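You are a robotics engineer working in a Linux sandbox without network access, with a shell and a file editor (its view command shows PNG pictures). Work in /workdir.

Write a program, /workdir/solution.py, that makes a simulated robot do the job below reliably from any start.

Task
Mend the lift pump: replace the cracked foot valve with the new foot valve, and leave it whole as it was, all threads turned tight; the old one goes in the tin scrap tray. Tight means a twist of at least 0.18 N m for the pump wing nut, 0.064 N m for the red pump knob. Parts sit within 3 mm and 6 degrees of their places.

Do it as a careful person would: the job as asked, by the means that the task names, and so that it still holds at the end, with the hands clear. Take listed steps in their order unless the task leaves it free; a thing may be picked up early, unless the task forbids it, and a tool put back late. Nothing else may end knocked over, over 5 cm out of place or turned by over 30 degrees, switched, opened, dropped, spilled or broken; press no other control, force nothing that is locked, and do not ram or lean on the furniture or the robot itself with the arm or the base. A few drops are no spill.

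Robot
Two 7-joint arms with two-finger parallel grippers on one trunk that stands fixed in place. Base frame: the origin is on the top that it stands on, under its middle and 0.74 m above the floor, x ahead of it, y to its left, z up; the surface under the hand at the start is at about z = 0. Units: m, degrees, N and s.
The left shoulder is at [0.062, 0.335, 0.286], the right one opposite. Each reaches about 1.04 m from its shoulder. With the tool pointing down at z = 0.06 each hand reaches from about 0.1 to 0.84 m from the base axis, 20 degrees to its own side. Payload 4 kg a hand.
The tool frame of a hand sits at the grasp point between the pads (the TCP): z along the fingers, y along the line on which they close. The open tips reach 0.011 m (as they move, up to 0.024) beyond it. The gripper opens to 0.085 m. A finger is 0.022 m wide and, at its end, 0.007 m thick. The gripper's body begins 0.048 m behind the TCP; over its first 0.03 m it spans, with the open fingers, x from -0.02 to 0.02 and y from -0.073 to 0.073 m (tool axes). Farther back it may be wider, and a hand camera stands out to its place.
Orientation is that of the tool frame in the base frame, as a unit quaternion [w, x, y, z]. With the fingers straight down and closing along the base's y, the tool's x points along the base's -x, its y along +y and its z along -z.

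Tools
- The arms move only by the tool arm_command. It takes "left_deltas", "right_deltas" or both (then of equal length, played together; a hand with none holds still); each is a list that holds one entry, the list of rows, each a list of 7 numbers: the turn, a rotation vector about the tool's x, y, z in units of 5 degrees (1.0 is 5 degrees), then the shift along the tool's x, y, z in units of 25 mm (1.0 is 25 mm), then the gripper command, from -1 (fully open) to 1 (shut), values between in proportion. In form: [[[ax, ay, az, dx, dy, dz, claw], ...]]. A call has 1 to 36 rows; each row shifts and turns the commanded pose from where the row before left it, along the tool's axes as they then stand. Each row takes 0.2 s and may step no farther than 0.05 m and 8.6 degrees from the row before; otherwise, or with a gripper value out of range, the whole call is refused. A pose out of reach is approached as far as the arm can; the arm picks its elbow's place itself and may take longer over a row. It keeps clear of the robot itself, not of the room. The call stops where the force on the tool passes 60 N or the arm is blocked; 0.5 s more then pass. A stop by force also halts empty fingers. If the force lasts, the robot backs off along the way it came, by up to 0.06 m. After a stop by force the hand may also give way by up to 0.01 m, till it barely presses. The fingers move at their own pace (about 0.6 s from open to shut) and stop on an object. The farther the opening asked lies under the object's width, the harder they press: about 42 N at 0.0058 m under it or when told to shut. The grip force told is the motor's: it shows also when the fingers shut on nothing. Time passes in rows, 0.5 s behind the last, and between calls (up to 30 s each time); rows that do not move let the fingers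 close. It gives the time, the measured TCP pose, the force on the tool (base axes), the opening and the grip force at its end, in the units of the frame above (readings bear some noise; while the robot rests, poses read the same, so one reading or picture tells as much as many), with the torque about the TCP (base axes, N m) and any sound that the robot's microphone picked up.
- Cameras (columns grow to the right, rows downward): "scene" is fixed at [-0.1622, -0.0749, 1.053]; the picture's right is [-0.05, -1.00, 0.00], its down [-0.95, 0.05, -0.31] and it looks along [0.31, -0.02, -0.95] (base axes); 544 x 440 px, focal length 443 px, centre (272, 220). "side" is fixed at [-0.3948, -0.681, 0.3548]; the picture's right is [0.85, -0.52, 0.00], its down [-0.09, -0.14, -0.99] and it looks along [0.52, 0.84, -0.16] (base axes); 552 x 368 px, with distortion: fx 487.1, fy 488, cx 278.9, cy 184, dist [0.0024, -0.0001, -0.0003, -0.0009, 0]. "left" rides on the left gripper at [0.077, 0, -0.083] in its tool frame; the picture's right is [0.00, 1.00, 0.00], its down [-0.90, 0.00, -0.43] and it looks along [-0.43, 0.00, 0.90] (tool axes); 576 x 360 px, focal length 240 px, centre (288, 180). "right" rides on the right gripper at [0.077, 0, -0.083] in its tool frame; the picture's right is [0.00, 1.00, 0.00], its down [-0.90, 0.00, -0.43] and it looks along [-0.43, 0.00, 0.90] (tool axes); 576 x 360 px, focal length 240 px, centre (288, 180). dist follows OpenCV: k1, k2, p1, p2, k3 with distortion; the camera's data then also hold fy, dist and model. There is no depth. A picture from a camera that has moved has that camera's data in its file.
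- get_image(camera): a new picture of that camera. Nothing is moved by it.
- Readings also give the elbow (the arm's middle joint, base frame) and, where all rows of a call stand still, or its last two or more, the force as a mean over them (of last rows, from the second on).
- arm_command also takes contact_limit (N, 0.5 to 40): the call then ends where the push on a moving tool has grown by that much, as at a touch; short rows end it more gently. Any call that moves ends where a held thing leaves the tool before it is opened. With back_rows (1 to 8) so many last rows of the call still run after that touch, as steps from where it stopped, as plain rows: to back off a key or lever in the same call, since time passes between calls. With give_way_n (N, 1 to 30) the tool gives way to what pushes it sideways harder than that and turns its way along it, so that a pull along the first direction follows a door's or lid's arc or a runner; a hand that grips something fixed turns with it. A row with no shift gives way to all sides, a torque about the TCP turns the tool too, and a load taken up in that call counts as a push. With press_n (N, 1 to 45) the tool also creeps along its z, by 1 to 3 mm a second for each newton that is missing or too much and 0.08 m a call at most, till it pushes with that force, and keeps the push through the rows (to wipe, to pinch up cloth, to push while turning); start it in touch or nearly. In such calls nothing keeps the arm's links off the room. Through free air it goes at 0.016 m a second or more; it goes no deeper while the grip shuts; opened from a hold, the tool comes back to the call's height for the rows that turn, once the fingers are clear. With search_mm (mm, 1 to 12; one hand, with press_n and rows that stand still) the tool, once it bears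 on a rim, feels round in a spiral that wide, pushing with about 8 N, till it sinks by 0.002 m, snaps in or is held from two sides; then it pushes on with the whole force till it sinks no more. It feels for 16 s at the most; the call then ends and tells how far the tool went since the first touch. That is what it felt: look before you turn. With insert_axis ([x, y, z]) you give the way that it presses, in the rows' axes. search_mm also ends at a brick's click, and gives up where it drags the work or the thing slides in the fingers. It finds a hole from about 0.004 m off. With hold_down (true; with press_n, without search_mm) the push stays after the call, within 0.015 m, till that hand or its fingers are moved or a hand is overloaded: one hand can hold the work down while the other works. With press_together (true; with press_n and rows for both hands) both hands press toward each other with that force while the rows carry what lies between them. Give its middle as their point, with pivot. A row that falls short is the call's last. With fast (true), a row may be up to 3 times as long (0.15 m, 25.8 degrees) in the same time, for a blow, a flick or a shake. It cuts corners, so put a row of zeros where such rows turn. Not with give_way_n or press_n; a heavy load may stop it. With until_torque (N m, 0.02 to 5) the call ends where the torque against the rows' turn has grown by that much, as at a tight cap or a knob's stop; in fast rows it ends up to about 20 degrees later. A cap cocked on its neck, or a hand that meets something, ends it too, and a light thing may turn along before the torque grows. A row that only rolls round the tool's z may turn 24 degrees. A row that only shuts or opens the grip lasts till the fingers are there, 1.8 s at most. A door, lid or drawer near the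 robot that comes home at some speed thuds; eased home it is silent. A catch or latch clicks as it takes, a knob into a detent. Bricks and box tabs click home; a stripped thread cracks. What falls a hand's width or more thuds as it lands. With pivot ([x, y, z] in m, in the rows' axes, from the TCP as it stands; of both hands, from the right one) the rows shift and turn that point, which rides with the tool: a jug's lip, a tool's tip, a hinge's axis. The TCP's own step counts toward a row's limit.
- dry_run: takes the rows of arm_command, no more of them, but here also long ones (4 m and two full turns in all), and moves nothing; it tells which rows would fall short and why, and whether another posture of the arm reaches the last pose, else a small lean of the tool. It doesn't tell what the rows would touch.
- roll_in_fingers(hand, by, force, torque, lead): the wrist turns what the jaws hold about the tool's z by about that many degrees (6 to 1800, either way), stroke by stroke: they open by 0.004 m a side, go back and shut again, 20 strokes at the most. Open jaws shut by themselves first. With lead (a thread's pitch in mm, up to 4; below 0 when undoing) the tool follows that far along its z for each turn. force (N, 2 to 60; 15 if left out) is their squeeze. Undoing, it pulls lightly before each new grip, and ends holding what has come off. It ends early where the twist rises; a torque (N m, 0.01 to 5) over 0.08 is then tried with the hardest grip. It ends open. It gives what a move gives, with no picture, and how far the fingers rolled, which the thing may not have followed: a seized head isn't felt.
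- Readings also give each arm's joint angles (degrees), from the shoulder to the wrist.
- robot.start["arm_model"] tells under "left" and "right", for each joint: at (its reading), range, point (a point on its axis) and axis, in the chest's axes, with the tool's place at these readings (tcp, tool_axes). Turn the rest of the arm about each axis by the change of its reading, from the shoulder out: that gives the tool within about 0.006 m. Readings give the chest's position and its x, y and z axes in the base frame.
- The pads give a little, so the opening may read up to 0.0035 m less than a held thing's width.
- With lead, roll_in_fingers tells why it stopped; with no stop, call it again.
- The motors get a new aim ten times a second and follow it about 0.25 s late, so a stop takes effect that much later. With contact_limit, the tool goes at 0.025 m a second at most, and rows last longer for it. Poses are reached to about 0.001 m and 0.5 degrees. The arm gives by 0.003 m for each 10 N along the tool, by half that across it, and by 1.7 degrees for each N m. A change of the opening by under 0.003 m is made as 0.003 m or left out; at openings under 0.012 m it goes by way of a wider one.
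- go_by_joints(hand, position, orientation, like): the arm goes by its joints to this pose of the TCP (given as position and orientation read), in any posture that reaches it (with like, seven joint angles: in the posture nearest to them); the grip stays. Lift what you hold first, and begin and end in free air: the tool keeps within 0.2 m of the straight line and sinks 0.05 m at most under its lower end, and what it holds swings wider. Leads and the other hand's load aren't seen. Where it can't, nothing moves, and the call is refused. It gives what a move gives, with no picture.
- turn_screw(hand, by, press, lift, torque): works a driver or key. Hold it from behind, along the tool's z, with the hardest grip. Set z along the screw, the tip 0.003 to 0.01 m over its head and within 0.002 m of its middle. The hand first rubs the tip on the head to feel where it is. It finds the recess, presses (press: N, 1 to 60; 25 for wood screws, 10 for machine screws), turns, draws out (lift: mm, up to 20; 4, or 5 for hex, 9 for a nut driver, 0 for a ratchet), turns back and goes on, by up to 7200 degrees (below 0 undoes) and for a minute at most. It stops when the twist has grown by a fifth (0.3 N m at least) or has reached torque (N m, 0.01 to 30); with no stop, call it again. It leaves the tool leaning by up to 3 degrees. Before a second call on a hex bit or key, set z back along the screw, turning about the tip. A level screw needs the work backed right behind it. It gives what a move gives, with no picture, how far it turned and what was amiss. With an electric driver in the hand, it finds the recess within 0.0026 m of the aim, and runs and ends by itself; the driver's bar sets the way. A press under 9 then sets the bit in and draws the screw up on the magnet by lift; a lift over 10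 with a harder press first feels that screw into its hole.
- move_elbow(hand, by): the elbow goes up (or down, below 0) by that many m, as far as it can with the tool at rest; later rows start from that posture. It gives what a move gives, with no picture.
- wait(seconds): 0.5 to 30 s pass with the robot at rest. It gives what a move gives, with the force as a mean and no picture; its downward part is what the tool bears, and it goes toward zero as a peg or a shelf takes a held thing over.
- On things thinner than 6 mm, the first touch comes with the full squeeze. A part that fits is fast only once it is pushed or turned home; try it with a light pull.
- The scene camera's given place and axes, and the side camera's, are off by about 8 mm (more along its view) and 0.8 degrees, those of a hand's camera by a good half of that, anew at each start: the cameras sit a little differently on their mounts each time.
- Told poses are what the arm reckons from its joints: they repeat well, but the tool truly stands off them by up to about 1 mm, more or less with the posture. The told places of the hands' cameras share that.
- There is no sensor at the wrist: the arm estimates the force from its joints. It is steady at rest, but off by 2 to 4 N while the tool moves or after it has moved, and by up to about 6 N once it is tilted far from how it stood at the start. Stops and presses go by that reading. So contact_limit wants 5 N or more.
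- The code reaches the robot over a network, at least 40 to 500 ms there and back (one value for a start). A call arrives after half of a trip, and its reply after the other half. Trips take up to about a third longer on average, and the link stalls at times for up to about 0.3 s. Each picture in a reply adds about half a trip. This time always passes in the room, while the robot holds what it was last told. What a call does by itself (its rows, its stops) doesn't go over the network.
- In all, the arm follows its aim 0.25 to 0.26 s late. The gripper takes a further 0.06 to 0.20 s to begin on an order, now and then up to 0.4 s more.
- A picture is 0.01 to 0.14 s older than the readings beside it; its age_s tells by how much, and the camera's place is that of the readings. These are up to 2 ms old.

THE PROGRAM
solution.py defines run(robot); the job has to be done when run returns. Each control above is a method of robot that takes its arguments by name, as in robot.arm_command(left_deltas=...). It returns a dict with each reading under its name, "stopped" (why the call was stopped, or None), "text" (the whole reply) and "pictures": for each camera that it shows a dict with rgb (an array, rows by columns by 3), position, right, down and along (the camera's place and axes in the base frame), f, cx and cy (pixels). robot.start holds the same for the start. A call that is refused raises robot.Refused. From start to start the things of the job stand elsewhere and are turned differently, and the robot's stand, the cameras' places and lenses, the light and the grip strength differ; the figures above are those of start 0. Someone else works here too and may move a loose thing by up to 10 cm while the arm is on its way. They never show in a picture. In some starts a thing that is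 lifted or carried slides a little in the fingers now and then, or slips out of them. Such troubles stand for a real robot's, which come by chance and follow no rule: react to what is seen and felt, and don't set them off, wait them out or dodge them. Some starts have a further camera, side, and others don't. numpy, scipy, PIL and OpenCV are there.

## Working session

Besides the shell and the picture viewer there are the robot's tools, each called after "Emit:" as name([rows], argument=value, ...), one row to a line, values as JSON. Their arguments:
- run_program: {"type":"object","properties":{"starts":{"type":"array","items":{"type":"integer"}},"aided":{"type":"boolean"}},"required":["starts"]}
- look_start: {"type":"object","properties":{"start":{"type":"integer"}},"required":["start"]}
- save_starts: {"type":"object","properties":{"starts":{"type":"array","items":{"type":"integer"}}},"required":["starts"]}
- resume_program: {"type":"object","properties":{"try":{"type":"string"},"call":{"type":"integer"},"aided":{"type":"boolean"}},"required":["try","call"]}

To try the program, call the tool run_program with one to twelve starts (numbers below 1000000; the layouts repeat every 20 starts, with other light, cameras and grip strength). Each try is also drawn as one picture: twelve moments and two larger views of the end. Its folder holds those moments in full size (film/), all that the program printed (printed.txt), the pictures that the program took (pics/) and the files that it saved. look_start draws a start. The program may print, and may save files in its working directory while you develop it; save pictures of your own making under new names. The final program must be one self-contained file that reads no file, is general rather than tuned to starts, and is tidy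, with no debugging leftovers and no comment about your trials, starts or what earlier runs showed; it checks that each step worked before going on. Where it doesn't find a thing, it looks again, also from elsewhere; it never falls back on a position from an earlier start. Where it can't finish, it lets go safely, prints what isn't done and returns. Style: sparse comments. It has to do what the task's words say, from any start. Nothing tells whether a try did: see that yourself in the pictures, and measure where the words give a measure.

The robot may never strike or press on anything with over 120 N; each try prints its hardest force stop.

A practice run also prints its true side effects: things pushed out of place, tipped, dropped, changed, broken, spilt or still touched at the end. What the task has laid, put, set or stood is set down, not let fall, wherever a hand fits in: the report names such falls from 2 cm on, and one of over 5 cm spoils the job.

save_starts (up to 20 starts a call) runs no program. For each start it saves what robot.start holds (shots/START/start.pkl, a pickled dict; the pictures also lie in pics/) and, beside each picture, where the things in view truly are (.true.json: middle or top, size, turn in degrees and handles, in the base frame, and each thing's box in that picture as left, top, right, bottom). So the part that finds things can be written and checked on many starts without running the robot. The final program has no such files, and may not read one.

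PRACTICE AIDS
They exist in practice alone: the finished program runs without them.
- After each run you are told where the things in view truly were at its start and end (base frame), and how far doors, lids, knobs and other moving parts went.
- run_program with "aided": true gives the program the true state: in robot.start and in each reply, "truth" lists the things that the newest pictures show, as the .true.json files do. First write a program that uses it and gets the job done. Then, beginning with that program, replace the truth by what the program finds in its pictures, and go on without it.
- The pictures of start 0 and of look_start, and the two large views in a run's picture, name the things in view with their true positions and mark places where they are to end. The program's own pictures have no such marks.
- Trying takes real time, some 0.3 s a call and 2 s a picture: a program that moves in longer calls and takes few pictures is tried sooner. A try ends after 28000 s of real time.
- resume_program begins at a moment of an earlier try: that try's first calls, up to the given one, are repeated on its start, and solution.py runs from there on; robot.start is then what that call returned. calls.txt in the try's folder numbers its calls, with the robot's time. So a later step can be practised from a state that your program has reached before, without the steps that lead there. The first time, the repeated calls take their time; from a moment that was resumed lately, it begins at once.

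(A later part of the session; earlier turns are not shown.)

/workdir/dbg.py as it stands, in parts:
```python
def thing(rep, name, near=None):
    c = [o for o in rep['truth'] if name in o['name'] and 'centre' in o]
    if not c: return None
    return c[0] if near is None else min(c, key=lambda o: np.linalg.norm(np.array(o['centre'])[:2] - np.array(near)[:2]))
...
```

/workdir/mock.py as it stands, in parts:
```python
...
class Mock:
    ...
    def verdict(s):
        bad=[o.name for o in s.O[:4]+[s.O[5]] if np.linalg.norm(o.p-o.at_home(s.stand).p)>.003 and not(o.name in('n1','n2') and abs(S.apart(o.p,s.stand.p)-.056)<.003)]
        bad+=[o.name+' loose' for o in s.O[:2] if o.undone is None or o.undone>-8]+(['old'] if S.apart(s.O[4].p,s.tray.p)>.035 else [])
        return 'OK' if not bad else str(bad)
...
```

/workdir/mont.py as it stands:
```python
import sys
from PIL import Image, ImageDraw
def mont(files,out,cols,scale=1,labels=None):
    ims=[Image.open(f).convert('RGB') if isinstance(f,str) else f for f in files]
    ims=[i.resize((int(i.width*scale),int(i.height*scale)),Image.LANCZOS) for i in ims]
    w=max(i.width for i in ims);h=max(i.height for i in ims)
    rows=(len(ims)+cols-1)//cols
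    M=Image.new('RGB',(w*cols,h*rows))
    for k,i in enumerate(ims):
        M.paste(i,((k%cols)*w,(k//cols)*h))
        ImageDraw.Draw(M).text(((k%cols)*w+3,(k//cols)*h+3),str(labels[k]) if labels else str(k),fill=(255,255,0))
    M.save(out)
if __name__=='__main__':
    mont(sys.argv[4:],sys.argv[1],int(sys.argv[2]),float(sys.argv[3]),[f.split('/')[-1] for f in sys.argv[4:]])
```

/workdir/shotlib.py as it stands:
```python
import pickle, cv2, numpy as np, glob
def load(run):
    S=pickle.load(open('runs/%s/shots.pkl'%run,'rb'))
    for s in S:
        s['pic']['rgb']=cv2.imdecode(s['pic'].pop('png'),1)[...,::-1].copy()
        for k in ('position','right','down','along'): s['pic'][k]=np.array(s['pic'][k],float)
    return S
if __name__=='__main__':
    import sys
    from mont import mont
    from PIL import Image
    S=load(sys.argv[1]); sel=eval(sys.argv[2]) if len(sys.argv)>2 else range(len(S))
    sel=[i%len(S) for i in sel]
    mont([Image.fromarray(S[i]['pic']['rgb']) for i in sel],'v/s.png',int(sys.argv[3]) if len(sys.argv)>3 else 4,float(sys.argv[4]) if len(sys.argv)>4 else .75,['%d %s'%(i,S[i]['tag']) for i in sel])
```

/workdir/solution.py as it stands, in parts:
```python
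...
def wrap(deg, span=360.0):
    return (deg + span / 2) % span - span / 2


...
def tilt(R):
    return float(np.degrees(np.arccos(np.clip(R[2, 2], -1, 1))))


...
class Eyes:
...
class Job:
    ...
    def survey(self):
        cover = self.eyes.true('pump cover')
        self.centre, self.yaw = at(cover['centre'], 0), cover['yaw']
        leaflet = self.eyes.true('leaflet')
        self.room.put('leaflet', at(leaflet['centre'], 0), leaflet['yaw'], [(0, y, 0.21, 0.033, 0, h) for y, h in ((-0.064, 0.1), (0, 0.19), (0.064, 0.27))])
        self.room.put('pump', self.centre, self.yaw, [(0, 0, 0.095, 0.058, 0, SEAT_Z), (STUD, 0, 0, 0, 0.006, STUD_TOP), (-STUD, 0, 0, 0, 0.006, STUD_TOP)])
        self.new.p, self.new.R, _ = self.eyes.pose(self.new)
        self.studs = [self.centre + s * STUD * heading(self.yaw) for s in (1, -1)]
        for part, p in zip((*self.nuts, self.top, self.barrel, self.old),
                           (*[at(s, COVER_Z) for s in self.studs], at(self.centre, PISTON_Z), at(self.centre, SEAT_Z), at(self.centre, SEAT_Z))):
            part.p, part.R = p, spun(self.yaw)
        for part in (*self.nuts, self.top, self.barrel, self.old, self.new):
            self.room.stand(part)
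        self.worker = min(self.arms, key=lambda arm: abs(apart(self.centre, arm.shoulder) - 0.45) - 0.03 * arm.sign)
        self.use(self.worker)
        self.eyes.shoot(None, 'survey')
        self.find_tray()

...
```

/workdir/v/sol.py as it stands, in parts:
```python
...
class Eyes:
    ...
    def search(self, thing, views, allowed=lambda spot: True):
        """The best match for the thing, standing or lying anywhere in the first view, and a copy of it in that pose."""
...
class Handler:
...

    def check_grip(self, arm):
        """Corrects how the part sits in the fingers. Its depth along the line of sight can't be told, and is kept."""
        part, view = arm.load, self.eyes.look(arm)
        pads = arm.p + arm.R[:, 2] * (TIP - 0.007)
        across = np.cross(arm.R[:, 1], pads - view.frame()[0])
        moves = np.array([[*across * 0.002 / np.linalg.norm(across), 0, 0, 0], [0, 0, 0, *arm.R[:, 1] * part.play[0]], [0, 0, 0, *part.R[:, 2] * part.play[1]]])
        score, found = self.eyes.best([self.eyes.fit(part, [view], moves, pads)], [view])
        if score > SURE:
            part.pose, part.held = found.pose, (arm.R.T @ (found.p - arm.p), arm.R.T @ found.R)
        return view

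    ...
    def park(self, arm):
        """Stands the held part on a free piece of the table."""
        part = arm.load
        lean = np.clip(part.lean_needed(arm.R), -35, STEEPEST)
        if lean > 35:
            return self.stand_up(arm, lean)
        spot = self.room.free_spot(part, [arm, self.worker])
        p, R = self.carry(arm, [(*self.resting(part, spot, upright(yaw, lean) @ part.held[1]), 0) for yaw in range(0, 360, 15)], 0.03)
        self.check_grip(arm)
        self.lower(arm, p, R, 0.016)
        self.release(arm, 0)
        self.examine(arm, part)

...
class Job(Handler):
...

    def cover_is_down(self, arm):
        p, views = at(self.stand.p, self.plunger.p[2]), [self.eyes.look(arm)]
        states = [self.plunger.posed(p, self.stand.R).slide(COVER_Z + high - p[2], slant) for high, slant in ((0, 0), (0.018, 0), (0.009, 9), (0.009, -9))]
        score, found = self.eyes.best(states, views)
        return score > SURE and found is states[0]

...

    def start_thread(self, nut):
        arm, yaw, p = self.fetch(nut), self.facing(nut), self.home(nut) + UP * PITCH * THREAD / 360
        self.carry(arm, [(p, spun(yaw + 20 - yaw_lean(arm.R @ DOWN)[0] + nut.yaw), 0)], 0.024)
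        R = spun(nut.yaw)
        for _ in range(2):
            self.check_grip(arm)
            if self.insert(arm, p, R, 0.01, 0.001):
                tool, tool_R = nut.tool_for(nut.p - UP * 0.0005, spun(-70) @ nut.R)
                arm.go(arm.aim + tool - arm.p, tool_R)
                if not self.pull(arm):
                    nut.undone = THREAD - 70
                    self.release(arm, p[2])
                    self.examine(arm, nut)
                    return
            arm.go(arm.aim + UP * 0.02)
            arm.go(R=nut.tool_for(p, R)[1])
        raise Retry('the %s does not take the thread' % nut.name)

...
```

```bash
cd /workdir; cat old/src_aided/c_truth.py | head -70; cat vis.py | head -80; python3 -c "
import pickle
s=pickle.load(open('runs/022_start0/shots.pkl','rb'))
print(len(s)); print([x['tag'] for x in s]); 
for o in s[5]['truth']: print(o)
"
```

```text
import pickle


class Eyes:
    NAMES = {'nut': 'wing nut', 'barrel': 'barrel', 'top': 'pump cover', 'new': 'new foot', 'old': 'cracked'}

    def __init__(self, robot):
        self.robot, self.shots, self.last, self.known = robot, [], robot.start, {}

    def shoot(self, arm, tag):
        side = arm.side if arm else 'scene'
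        r = self.robot.get_image(camera=side)
        self.last = r
        pic = dict(r['pictures'][side])
        pic['png'] = cv2.imencode('.png', pic.pop('rgb')[..., ::-1])[1]
        self.shots.append(dict(tag=tag, side=side, pic=pic, truth=r['truth'], t=arm and arm.reply['time_s'], p=arm and arm.p, R=arm and arm.R, gap=arm and arm.gap,
                               held=arm and arm.load and (arm.load.kind, arm.load.held)))
        pickle.dump(self.shots, open('shots.pkl', 'wb'))
        return r

    def true(self, name, near=None):
        c = [o for o in self.last['truth'] if name in o['name'] and ('centre' in o or 'top' in o)]
        if not c:
            return self.known.get(name) if 'tray' in name else None
        self.known[name] = c[0]
        return c[0] if near is None else min(c, key=lambda o: np.linalg.norm(np.array(o['centre']) - near))

    def pose(self, part):
        o = self.true(self.NAMES[part.kind], part.p if part.kind == 'nut' else None)
        if o is None:
            return None
        p = at(o['centre'], o['foot_top_z'][0])
        if part.kind == 'barrel':
            p = p + 0.0195 * heading(o['yaw'] + 90)
        if part.kind == 'top':
            p = at(p, self.true('knob')['foot_top_z'][1] - 0.158)
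        return p, spun(o['yaw']), o['tilt']
import numpy as np, cv2, pickle
from PIL import Image
from mont import mont
import shotlib
exec(''.join(open('src/%s.py'%n).read() for n in ('a_base','b_parts','c_eyes')))
class FakeArm:
    def __init__(s,sh): s.p,s.R,s.gap=sh['p'],sh['R'],sh['gap']
def view_of(sh,mount=None):
    a=FakeArm(sh) if sh['p'] is not None else None
    v=View(sh['pic'],np.zeros(6) if mount is None else mount,[a.p+q@a.R.T for q in fingers(a.gap)] if a else []); v.rgb=sh['pic']['rgb']; return v
class R0:
    def __init__(s,st): s.start=st
def overlay(v,shapes,crop=None,k=2,cover=True):
    im=cv2.resize(v.rgb,None,fx=k,fy=k,interpolation=cv2.INTER_CUBIC)
    for pts,c in list(shapes)+([(p,5) for p in v.cover] if cover else []):
        h=cv2.convexHull(np.round(np.clip(v.project(pts)*k-.5,-3e4,3e4)*8).astype(np.int32))
        cv2.polylines(im,[h],True,[(255,255,0),(0,255,255),(0,0,255),(255,0,255),(255,255,255),(255,0,0)][c],1,cv2.LINE_AA,3)
    if crop is not None: x,y,w,h=[int(c*k) for c in crop]; im=im[max(y,0):y+h,max(x,0):x+w]
    return Image.fromarray(im)
class FakeRoom:
    def __init__(s): s.things=[]
    def holds(s,p): return (p[...,0]>-.12)&(np.hypot(p[...,0],p[...,1])<.85)&(np.abs(p[...,1])<.55)
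    def floor(s,p,thing): return 0
def whole_pump():
    parts=[(Plunger(),(0,0,PISTON_Z)),(Stand(),(0,0,0)),(Barrel(),(0,0,SEAT_Z)),(Nut('a'),(STUD,0,COVER_Z)),(Nut('b'),(-STUD,0,COVER_Z))]
    return Thing('whole pump',[s for t,p in parts for s in t.placed((np.array(p,float),np.eye(3)))])
def layout(s):
    import json
    T={}
    for cam in ('scene','side','left','right'):
        for o in json.load(open('shots/%d/pics/000_%s.true.json'%(s,cam)))['things']:
            T.setdefault(o['name'],o); o.setdefault('centre',o.get('top'))
    return T
def err(pose,o,span=360): 
    if pose is None: return None
    return '%5.1f %5.1f %5.1f'%(*((pose[0]-o['centre'])[:2]*1000),wrap(yaw_lean(pose[1])[0]-o['yaw'],span))
def true_things(sh,L=None):
    out=[]; T=[o for o in sh['truth'] if 'foot_top_z' in o]; by={o['name']:o for o in T}
    for o in T:
        n=o['name']; p=at(o['centre'],o['foot_top_z'][0]); t=None
        if 'wing nut' in n: t=Nut('nut')
        elif 'new foot' in n: t=Valve('new',BRASS)
        elif 'cracked' in n: t=Valve('old',BLACK)
        elif 'barrel' in n: t=Barrel(); p=p+.0195*heading(o['yaw']+90)
        elif 'cover' in n and 'red pump knob' in by:
            t=Plunger(); t.name='top'; p=at(p,by['red pump knob']['foot_top_z'][1]-.158); t.slide(o['foot_top_z'][0]+.01-p[2])
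        if t: t.p,t.R,t.tilt=p,spun(o['yaw']),o['tilt']; out.append(t)
    if L:
        for t,n in((Stand(),'pump cover'),(Leaflet(),'leaflet')):
            t.p,t.R=at(L[n]['centre'],0),spun(L[n]['yaw']); out.append(t)
    return out
51
['rest', 'calibrate', 'calibrate', 'calibrate', 'survey', 'undone nut', 'lifted nut', 'carried nut', 'left nut', 'undone nut', 'lifted nut', 'carried nut', 'left nut', 'hover top', 'lifted top', 'carried top', 'left top', 'hover barrel', 'lifted barrel', 'carried barrel', 'left barrel', 'hover old', 'lifted old', 'carried old', 'left old', 'hover new', 'lifted new', 'carried new', 'left new', 'hover barrel', 'lifted barrel', 'carried barrel', 'left barrel', 'hover top', 'lifted top', 'carried top', 'cover on', 'left top', 'hover nut', 'hover nut', 'lifted nut', 'carried nut', 'left nut', 'tight nut', 'hover nut', 'hover nut', 'lifted nut', 'carried nut', 'left nut', 'tight nut', 'rest']
{'name': 'new foot valve', 'centre': [0.031, -0.11, 0.011], 'size': [0.032, 0.032, 0.022], 'yaw': -149.0, 'tilt': 0, 'foot_top_z': [0.0, 0.022]}
{'name': 'pump barrel', 'centre': [0.19, -0.045, 0.075], 'size': [0.05, 0.088, 0.09], 'yaw': -90.0, 'tilt': 0, 'foot_top_z': [0.03, 0.12]}
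{'name': 'pump plunger', 'centre': [0.21, -0.045, 0.119], 'size': [0.042, 0.041, 0.134], 'yaw': -90.0, 'tilt': 0, 'foot_top_z': [0.052, 0.186]}
{'name': 'white rod guide', 'centre': [0.21, -0.045, 0.123], 'size': [0.05, 0.049, 0.018], 'yaw': -90.0, 'tilt': 0, 'foot_top_z': [0.114, 0.132]}
{'name': 'pump cover', 'centre': [0.21, -0.045, 0.142], 'size': [0.138, 0.054, 0.02], 'yaw': -90.0, 'tilt': 0, 'foot_top_z': [0.132, 0.152]}
{'name': 'pump wing nut', 'centre': [0.21, 0.011, 0.153], 'size': [0.038, 0.015, 0.022], 'yaw': -90.0, 'tilt': 0, 'foot_top_z': [0.142, 0.164]}
{'name': 'pump wing nut', 'centre': [0.21, -0.101, 0.159], 'size': [0.038, 0.015, 0.022], 'yaw': -140.0, 'tilt': 0, 'foot_top_z': [0.148, 0.17]}
{'name': 'red pump knob', 'centre': [0.21, -0.045, 0.195], 'size': [0.038, 0.038, 0.031], 'yaw': -90.0, 'tilt': 0, 'foot_top_z': [0.179, 0.21]}
{'name': 'tin scrap tray', 'top': [0.3, 0.136, 0.004], 'size': [0.09, 0.08], 'yaw': -111.0}
{'name': 'tin scrap tray', 'centre': [0.3, 0.136, 0.012], 'size': [0.1, 0.09, 0.024], 'yaw': -111.0, 'tilt': 0, 'foot_top_z': [0.0, 0.024]}
{'name': 'leaflet', 'centre': [0.575, 0.014, 0.133], 'size': [0.42, 0.193, 0.265], 'yaw': -99.0, 'tilt': 0, 'foot_top_z': [0.0, 0.265]}
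```

```bash
cd /workdir; ls runs/022_start0; tail -30 runs/022_start0/calls.txt | cut -c1-200; cat runs/022_start0/printed.txt | cut -c1-220 | tail -40
```

```text
calls.txt
film
film.png
pics
printed.txt
shots.pkl
solution.py
170 267.1 s arm_command
171 267.1 s get_image
172 269.7 s arm_command
173 270.6 s arm_command
174 271.6 s arm_command
175 271.6 s get_image
176 275.3 s arm_command
177 275.3 s get_image
178 276.1 s arm_command
179 277.3 s arm_command
180 284.3 s arm_command
181 286.5 s arm_command
182 287.2 s arm_command
183 288.0 s arm_command
184 289.6 s arm_command
185 290.6 s arm_command
186 290.7 s get_image
187 291.5 s arm_command
188 293.4 s arm_command
189 294.2 s arm_command
190 295.4 s arm_command
191 303.1 s arm_command
192 310.9 s arm_command
193 315.4 s arm_command
194 320.0 s arm_command
195 321.9 s arm_command
196 321.9 s get_image
197 325.8 s arm_command
198 329.3 s go_by_joints
199 329.4 s get_image
157 l lowered cracked valve err [-0.3  0.3  0.4] True [299.7 136.3  36.4] g17.7 j [ 29. 125.] Fz 1.7
159 l left cracked valve (array([0.299, 0.136, 0.004]), -75, 0) believed [0.2995 0.1363 0.0044] -75 [300.1 136.5  86.3] g44.9 j [ 39. 115.] Fz -2.0
167 l grip new valve [  31.1 -110.    32.1] g17.9 j [22. 18.] Fz 1.1
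168 l lifted new valve off [ 0.3 -0.6  0.2] yaw -0.2 tilt 0 [  30.4 -110.7   62.2] g17.9 j [24. 16.] Fz -1.4
171 l carried new valve off [-0.2 -1.  -0.1] yaw -0.0 tilt 0 [210.4 -44.8  91.9] g17.9 j [38.  6.] Fz 1.7
174 l lowered new valve err [-0.2 -0.2  0. ] True [209.8 -45.2  62. ] g17.9 j [34.  9.] Fz 1.9
176 l left new valve (array([ 0.21 , -0.045,  0.03 ]), -105, 0) believed [ 0.2098 -0.0453  0.03  ] -105 [209.8 -45.  112.9] g44.9 j [39.  4.] Fz -1.3
183 l grip barrel [344.7 270.8  93.2] g49.9 j [33. 94.] Fz 2.5
184 l lifted barrel off [ 1.3 -0.1  0.9] yaw -0.2 tilt 0 [343.6 270.9 122.9] g49.9 j [37. 88.] Fz -6.9
   SLID
188 l carried barrel off [-0.2  0.4 -0.3] yaw -0.1 tilt 1 [210.9 -43.8 158.6] g49.9 j [21. 68.] Fz -4.4
191 l lowered barrel err [ 0.  -0.5 -0.7] True [210.7 -44.4 123.2] g49.9 j [19. 70.] Fz -3.2
193 l left barrel (array([ 0.2095, -0.045 ,  0.03  ]), -90, 0) believed [ 0.2095 -0.046   0.0293] -90 [211.1 -43.7 173.6] g75.7 j [20. 66.] Fz -2.0
201 l grip plunger with cover [ 225.  -240.3  156.9] g37.5 j [ 36. -12.] Fz 5.0
202 l lifted plunger with cover off [-0.6 -0.2  0.3] yaw -0.2 tilt 0 [ 224.5 -240.1  186.3] g37.5 j [ 37. -12.] Fz -5.3
205 l carried plunger with cover off [-0.7  0.7  0.8] yaw -0.2 tilt 0 [210.1 -45.1 295.8] g37.5 j [ 54. -52.] Fz -3.6
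208 l lowered plunger with cover err [ 0.5 -0.2 -5.7] False [210.5 -45.2 240.3] g37.5 j [ 53. -48.] Fz -0.4
{'name': 'pump cover', 'centre': [0.21, -0.046, 0.146], 'size': [0.138, 0.054, 0.02], 'yaw': -90.0, 'tilt': 6, 'foot_top_z': [0.13, 0.163]}
210 l lowered plunger with cover err [-0.  -0.4  0.8] True [210.  -45.4 208.8] g37.5 j [ 51. -46.] Fz 0.7
213 l left plunger with cover (array([ 0.21 , -0.046,  0.052]), -90, 0) believed [ 0.2096 -0.0456  0.0528] -90 [209.8 -44.5 260.2] g65.1 j [ 52. -50.] Fz 0.2
216 l MOVED first wing nut [0.0005 0.0007 0.0006] 173.90828110778213 [329.6 -44.6  76. ] g34.0 j [ 43. -31.] Fz 0.3
220 l grip first wing nut [329.8 -43.6  26.5] g14.7 j [ 37. -23.] Fz 0.0
222 l lifted first wing nut off [ 0.6 -0.2 -0.5] yaw -0.2 tilt 0 [330.3 -44.2  57.5] g14.7 j [ 40. -24.] Fz -2.6
225 l carried first wing nut off [-0.7 -0.6 -0.2] yaw -0.3 tilt 0 [ 210.6 -100.7  199.8] g14.7 j [27. 17.] Fz 0.6
227 l lowered first wing nut err [-0.5 -0.1 -0.2] True [ 209.5 -101.1  174.8] g14.7 j [26. 18.] Fz 1.8
230 l pulled [ 209.8 -101.1  174.7] g14.7 j [-30.  54.] Fz -8.4
233 l left first wing nut (array([ 0.21 , -0.101,  0.148]), -140, 0) believed [ 0.2097 -0.1012  0.1477] -140 [ 210.2 -101.4  225.5] g34.0 j [-32.  55.] Fz -0.7
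261 l tight True -90.0 [ 223.2 -124.4  174.6] g0.0 j [-15.   7.] Fz -0.8
{'name': 'pump wing nut', 'centre': [0.21, -0.101, 0.153], 'size': [0.038, 0.015, 0.022], 'yaw': -94.0, 'tilt': 0, 'foot_top_z': [0.142, 0.164]} 90.0
266 l MOVED second wing nut [0.0007 0.0003 0.0003] -157.13632198230073 [ 331.5 -102.7   78.9] g34.0 j [ -3. -27.] Fz 0.1
271 l grip second wing nut [ 333.8 -103.2   29.1] g14.7 j [  3. -45.] Fz 0.6
272 l lifted second wing nut off [-2.5  0.3  2.1] yaw -0.5 tilt 0 [ 333.1 -102.4   59.1] g14.7 j [  3. -45.] Fz -1.9
   SLID
275 l carried second wing nut off [-0.6 -0.2  1. ] yaw -0.3 tilt 1 [209.4   9.8 203.1] g14.7 j [-13.   4.] Fz -0.7
277 l lowered second wing nut err [-0.8  0.7  2.3] True [210.2   9.3 179.4] g14.7 j [-13.   3.] Fz 0.7
284 l SEARCHED -0.3 [210.2   8.9 176.8] g14.7 j [-14.   4.] Fz 1.3
287 l pulled [208.6   9.6 176.9] g14.7 j [-29.  64.] Fz -7.6
291 l left second wing nut (array([0.21 , 0.011, 0.148]), -149, 0) believed [0.2103 0.0114 0.1477] -140 [210.2   9.3 227.2] g33.6 j [-30.  67.] Fz -0.8
320 l tight True -75.0 [223.5  -3.7 175.2] g0.0 j [-16.  30.] Fz -0.2
{'name': 'pump wing nut', 'centre': [0.21, 0.011, 0.153], 'size': [0.038, 0.015, 0.022], 'yaw': -94.0, 'tilt': 0, 'foot_top_z': [0.142, 0.164]} 90.0
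```

```bash
cd /workdir; cat > src/z_dev.py <<'EOF'


import base64, pickle, time, traceback
SNAP = None
HOOK = None
LOG = open('log.txt', 'w')


class Spy:
    def __init__(s, robot):
        s.r, s.n, s.t, s.truth, s.shots, s.job, s.snaps, s.tag = robot, 0, 0, None, [], None, {}, ''
        s.start, s.Refused = robot.start, robot.Refused

    def __getattr__(s, name):
        def f(**k):
            try:
                r = getattr(s.r, name)(**k)
            except s.Refused as e:
                s.n += 1
                log('REFUSED', name, str(e)[:300])
                raise
            s.n += 1
            s.t = r.get('time_s', s.t)
            if name == 'get_image':
                s.truth, pic = r.get('truth'), dict(r['pictures'][k['camera']])
                pic['png'] = cv2.imencode('.png', pic.pop('rgb')[..., ::-1])[1]
                arm = next((a for a in s.job.arms if a.side == k['camera']), None)
                s.shots.append(dict(n=s.n, tag=s.tag, side=k['camera'], pic=pic, truth=s.truth, state=state(s.job), t=s.t,
                                    p=arm and arm.p, R=arm and arm.R, gap=arm and arm.gap))
            elif r.get('stopped'):
                log('   stop:', r['stopped'][:150])
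            if name == 'dry_run' and any('short' in key for key in r):
                log('   dry:', r['text'][:300].replace('\n', ' '))
            heard = re.search(r'(?i)(sound|heard|microphone)[^\n]*', r.get('text', '')) if name != 'get_image' else None
            if heard:
                log('   sound:', heard.group(0)[:100])
            return r
        return f


def log(*a):
    print(SPY.n, '%.0fs' % SPY.t, *a, file=LOG, flush=True)


def state(job):
    keep = lambda o, skip: {k: v for k, v in o.__dict__.items() if k not in skip}
    return pickle.dumps(dict(things=[keep(t, ()) for t in job.room.things], arms=[dict(keep(a, ('robot', 'load')), load=a.load and a.load.name) for a in job.arms],
                             mounts=job.eyes.mounts, worker=job.worker and job.worker.side, active=job.active and job.active.side))


def restore(job, blob):
    S = pickle.loads(blob)
    for t, d in zip(job.room.things, S['things']):
        t.__dict__.update(d)
    for a, d in zip(job.arms, S['arms']):
        a.__dict__.update(d, load=next((t for t in job.room.things if t.name == d['load']), None))
    by = {a.side: a for a in job.arms}
    job.eyes.mounts.update(S['mounts'])
    job.worker, job.active = by.get(S['worker']), by.get(S['active'])


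def off(thing):
    key = {'pump': 'pump cover', 'scrap tray': 'tin scrap tray', 'cracked valve': 'cracked', 'new valve': 'new foot', 'barrel': 'barrel',
           'plunger': 'pump plunger', 'leaflet': 'leaflet'}.get(thing.name, 'wing nut')
    me = '%s %s y%.0f t%.0f' % (thing.name, np.round(thing.p * 1000, 1), thing.yaw, tilt(thing.R))
    c = [o for o in SPY.truth or [] if key in o['name'] and 'centre' in o]
    if not c:
        return me
    o = min(c, key=lambda o: np.linalg.norm(o['centre'] - thing.p))
    mid = thing.p + thing.R @ {'barrel': (0, -0.0195, 0.045), 'plunger': (0, 0, 0.067), 'wing nut': (0, 0, 0.011), 'cracked': (0, 0, 0.011), 'new foot': (0, 0, 0.011),
                               'pump plunger': (0, 0, 0.067), 'pump cover': (0, 0, 0.142), 'tin scrap tray': (0, 0, 0.012), 'leaflet': (0, 0, 0.133)}[key]
    yaw = next((q['yaw'] for q in SPY.truth if 'cover' in q['name']), o['yaw']) if thing.name == 'plunger' else o['yaw']
    return me + ' ERR %s dy%.1f (true y%.0f t%.0f)' % (np.round((mid - o['centre']) * 1000, 1), wrap(thing.yaw - yaw, 180), yaw, o['tilt'])


def traced(cls, name):
    inner = getattr(cls, name)

    def outer(self, *a, **k):
        part = next((x for x in a if isinstance(x, Thing)), None) or next((x.load for x in a if isinstance(x, Arm)), None)
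        SPY.tag, t0 = name + ' ' + (part.name if part else ''), time.process_time()
        try:
            r = inner(self, *a, **k)
        except Exception as e:
            log(name, 'RAISED', type(e).__name__, e)
            raise
        arm = self.active
        log(name, '->', np.round(r, 4) if isinstance(r, (bool, float, np.bool_)) else '', off(part) if part else '',
            '| %s g%.1f F%s' % (arm.side[0], arm.gap * 1000, np.round(arm.force).astype(int)) if arm else '', 'cpu%.1f' % (time.process_time() - t0))
        if name == 'survey':
            for t in (self.stand, self.tray, self.leaflet, self.new, *self.nuts):
                log('  ', off(t), t.seen)
            log('   mounts', {k: np.round(m * [1e3, 1e3, 1e3, 1, 1, 1], 1).tolist() for k, m in self.eyes.mounts.items()})
        if HOOK:
            HOOK(self, name, part)
        return r
    setattr(cls, name, outer)


for name in ('survey', 'hunt', 'study', 'examine', 'grip', 'check_grip', 'lower', 'release', 'stand_up', 'recover', 'find_tray', 'pull', 'insert',
             'cover_is_down', 'start_thread', 'fasten', 'finger'):
    traced(Job, name)
_best, _tray, _attempt = Eyes.best, Eyes.tray, Job.attempt


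def best(self, things, views):
    r = _best(self, things, views)
    if r[1]:
        log('     match %.2f of %d %s' % (r[0], len(things), r[1].name))
    return r


def tray(self, *a):
    r = _tray(self, *a)
    log('     tray %.2f' % r[0], r[1] and np.round(r[1][0] * 1000))
    return r


def attempt(self, step, *args):
    SPY.k += 1
    if SNAP and SPY.k < SNAP[0]:
        return
    log('== step', SPY.k, step.__name__, *[a.name for a in args])
    SPY.snaps[SPY.k] = SPY.n, state(self)
    return _attempt(self, step, *args)


Eyes.best, Eyes.tray, Job.attempt = best, tray, attempt


def run(robot):
    global SPY
    SPY = Spy(robot)
    SPY.k = -1
    if SNAP:
        SPY.n, SPY.start = SNAP[1], SNAP[3]
    SPY.job = job = Job(SPY)
    if SNAP:
        restore(job, base64.b64decode(SNAP[2]))
    try:
        job.run()
    except Exception:
        log(traceback.format_exc())
        print(traceback.format_exc()[-600:])
    finally:
        pickle.dump(SPY.shots, open('shots.pkl', 'wb'))
        pickle.dump(SPY.snaps, open('snaps.pkl', 'wb'))
EOF
cat > build.py <<'EOF'
"""build.py [final | dev [hookfile] | resume RUN STEP [hookfile]]"""
import sys, pickle, base64
a=sys.argv[1:] or ['final']
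src=''.join(open('src/%s.py'%n).read() for n in('a_base','b_parts','c_eyes','d_room','e_job'))
if a[0]!='final':
    src+=open('src/z_dev.py').read()
    rest=a[1:]
    if a[0]=='resume':
        k=int(a[2]); n,blob=pickle.load(open('runs/%s/snaps.pkl'%a[1],'rb'))[k]; rest=a[3:]
        st={s+key:v for s in('left','right') for key,v in(('_orientation',[1,0,0,0]),('_position',[0,0,0]),('_wrist_force',[0,0,0]),('_finger_gap',0),('_joint angles',[0]*7),('_elbow',[0,0,0]))}; st['stopped']=None
        src+='\nSNAP = %r\n'%((k,n,base64.b64encode(blob),st),); print('resume at call',n)
    for f in rest: src+='\n'+open(f).read()
open('solution.py','w').write(src); compile(src,'solution.py','exec')
EOF
python3 build.py dev; cat > mockdev.py <<'EOF'
import mock, os, sys
os.makedirs('v/dev',exist_ok=True); m=mock.Mock(int(sys.argv[1]),sys.argv[2] if len(sys.argv)>2 else ''); src=open('solution.py').read(); os.chdir('v/dev'); G={}
exec(compile(src,'solution.py','exec'),G); G['run'](m); print(m.verdict(),m.notes,m.ev)
EOF
export OMP_NUM_THREADS=1 OPENBLAS_NUM_THREADS=1; python3 mockdev.py 3; cut -c1-150 v/dev/log.txt | head -60
```

```text
nc(a, 'round', decimals=decimals, out=out)
    return _wrapit(obj, method, *args, **kwds)
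    result = getattr(arr, method)(*args, **kwds)
numpy._core._exceptions._UFuncOutputCastingError: Cannot cast ufunc 'multiply' output from dtype('float64') to dtype('bool') with casting rule 'same_kind'

['new', 'n1 loose', 'n2 loose', 'old'] [] []
0 0s == step 0 outer
5 11s      match 0.98 of 4 pump
17 28s      match 0.99 of 2 pump
17 28s      match 0.99 of 1 pump
17 28s      match 0.97 of 18 first wing nut
17 28s      match 0.97 of 18 second wing nut
17 28s      match 0.99 of 2 leaflet
17 28s      match 0.99 of 2 new valve
17 28s      tray 0.60 [675. 174.   0.]
17 28s find_tray ->   | l g85.0 F[0 0 0] cpu0.4
17 28s survey ->   | l g85.0 F[0 0 0] cpu1.9
17 28s    pump [455.  90.   0.] y180 t0 True
17 28s    scrap tray [674.7 174.4   0. ] y10 t0 True
17 28s    leaflet [ 524.7 -305.7    0. ] y-174 t0 True
17 28s    new valve [240.  220.5   0. ] y-93 t0 True
17 28s    first wing nut [399.   90.1 142. ] y180 t0 True
17 28s    second wing nut [511.   89.9 142. ] y180 t0 True
17 28s    mounts {'scene': [4.9, -3.7, 2.0, 0.1, -0.1, -0.1], 'left': [-6.0, -1.0, -7.0, 0.9, 0.0, -0.0], 'right': [0.0, 0.0, 0.0, 0.0, 0.0, 0.0]}
17 28s == step 1 take_off first wing nut
21 33s finger ->  first wing nut [399.   90.1 142. ] y180 t0 | l g0.0 F[0 0 0] cpu0.0
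27 58s      match 0.98 of 1 first wing nut
27 58s Traceback (most recent call last):
  File "solution.py", line 1444, in run
    job.run()
    ~~~~~~~^^
  File "solution.py", line 1295, in run
    self.attempt(*step)
    ~~~~~~~~~~~~^^^^^^^
  File "solution.py", line 1428, in attempt
    return _attempt(self, step, *args)
  File "solution.py", line 1273, in attempt
    return step(*args)
  File "solution.py", line 1141, in take_off
    self.park(self.unscrew(part) if getattr(part, 'undone', None) is not None else self.take(part))
              ~~~~~~~~~~~~^^^^^^
  File "solution.py", line 1125, in unscrew
    if not self.examine(arm, nut):
           ~~~~~~~~~~~~^^^^^^^^^^
  File "solution.py", line 1391, in outer
    log(name, '->', np.round(r, 4) if isinstance(r, (bool, float, np.bool_)) else '', off(part) if part else '',
                    ~~~~~~~~^^^^^^
    return _wrapfunc(a, 'round', decimals=decimals, out=out)
    return _wrapit(obj, method, *args, **kwds)
    result = getattr(arr, method)(*args, **kwds)
numpy._core._exceptions._UFuncOutputCastingError: Cannot cast ufunc 'multiply' output from dtype('float64') to dtype('bool') with casting rule 'same_k
```

```bash
cd /workdir; sed -i "s/np.round(r, 4) if isinstance(r, (bool, float, np.bool_)) else ''/round(float(r), 4) if isinstance(r, (bool, float, np.bool_)) else ''/; s/    setattr(cls, name, outer)/    outer.__name__ = name\n    setattr(cls, name, outer)/" src/z_dev.py; python3 build.py dev; export OMP_NUM_THREADS=1 OPENBLAS_NUM_THREADS=1; python3 mockdev.py 3; grep -c . v/dev/log.txt
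```

```text
The pump is mended.
OK [] []
160
```

Emit:
run_program(starts=[0,3], aided=true)

```text
start 0: the program ran to its end; ended at 436 s after 255 calls; force stops 0; side effects: none; picture: runs/026_start0/film.png
truly, at the start (base frame, m): new foot valve middle [0.031, -0.11, 0.011], turned -149.0 degrees; pump barrel middle [0.19, -0.045, 0.075], turned -90.0 degrees; pump plunger middle [0.21, -0.045, 0.119], turned -90.0 degrees; white rod guide middle [0.21, -0.045, 0.123], turned -90.0 degrees; pump cover middle [0.21, -0.045, 0.142], turned -90.0 degrees; pump wing nut middle [0.21, 0.011, 0.153], turned -90.0 degrees; pump wing nut middle [0.21, -0.101, 0.153], turned -90.0 degrees; red pump knob middle [0.21, -0.045, 0.195], turned -90.0 degrees; tin scrap tray top [0.3, 0.136, 0.004], turned -111.0 degrees; leaflet middle [0.575, 0.014, 0.133], turned -99.0 degrees; tin scrap tray middle [0.3, 0.136, 0.012], turned -111.0 degrees
truly, at the end (base frame, m): new foot valve middle [0.211, -0.045, 0.041], turned -109.0 degrees; pump barrel middle [0.19, -0.045, 0.075], turned -90.0 degrees; pump plunger middle [0.21, -0.046, 0.119], turned -90.0 degrees; white rod guide middle [0.21, -0.045, 0.123], turned -90.0 degrees; pump cover middle [0.21, -0.045, 0.142], turned -90.0 degrees; pump wing nut middle [0.21, 0.011, 0.153], turned -92.0 degrees; pump wing nut middle [0.21, -0.101, 0.153], turned -103.0 degrees; red pump knob middle [0.21, -0.046, 0.195], turned -90.0 degrees; cracked foot valve middle [0.301, 0.14, 0.015], turned -44.0 degrees; tin scrap tray top [0.3, 0.136, 0.004], turned -111.0 degrees
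Trying again: the second wing nut slipped out
The pump is mended.

start 3: the program ran to its end; ended at 563 s after 321 calls; force stops 0; side effects: none; picture: runs/026_start3/film.png
truly, at the start (base frame, m): new foot valve middle [0.241, 0.221, 0.011], turned 2.0 degrees; pump barrel middle [0.455, 0.11, 0.075], turned -180.0 degrees; pump plunger middle [0.455, 0.09, 0.119], turned -180.0 degrees; white rod guide middle [0.455, 0.09, 0.123], turned -180.0 degrees; pump cover middle [0.455, 0.09, 0.142], turned -180.0 degrees; pump wing nut middle [0.511, 0.09, 0.153], turned -180.0 degrees; pump wing nut middle [0.399, 0.09, 0.153], turned -180.0 degrees; red pump knob middle [0.455, 0.09, 0.195], turned -180.0 degrees; tin scrap tray top [0.675, 0.173, 0.004], turned -170.0 degrees; leaflet middle [0.525, -0.305, 0.133], turned -174.0 degrees
truly, at the end (base frame, m): new foot valve middle [0.241, 0.221, 0.011], turned 2.0 degrees; pump barrel middle [0.504, 0.253, 0.019], turned 139.0 degrees; pump plunger middle [0.364, 0.242, 0.067], turned -165.0 degrees; pump cover middle [0.364, 0.241, 0.049], turned -165.0 degrees; pump wing nut middle [0.456, -0.027, 0.028], turned 94.0 degrees; pump wing nut middle [0.456, -0.028, 0.011], turned 93.0 degrees; red pump knob middle [0.364, 0.242, 0.143], turned -165.0 degrees; cracked foot valve middle [0.455, 0.09, 0.041], turned -180.0 degrees; tin scrap tray top [0.675, 0.173, 0.004], turned -170.0 degrees; tin scrap tray middle [0.675, 0.173, 0.012], turned -170.0 degrees
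Trying again: the way was blocked: the arm falls short
Trying again: it found no way there; nothing moved
Trying again: it found no way there; nothing moved
Trying again: it found no way there; nothing moved
Trying again: it found no way there; nothing moved
Trying again: it found no way there; nothing moved
Trying again: it found no way there; nothing moved
Trying again: it found no way there; nothing moved
Stopped, as it went wrong too often. Not done: put the cracked valve in the tray; put in the new valve; put in the barrel; put on the plunger and cover; tighten the first wing nut; tighten the second wing nut; take the hand away.
```

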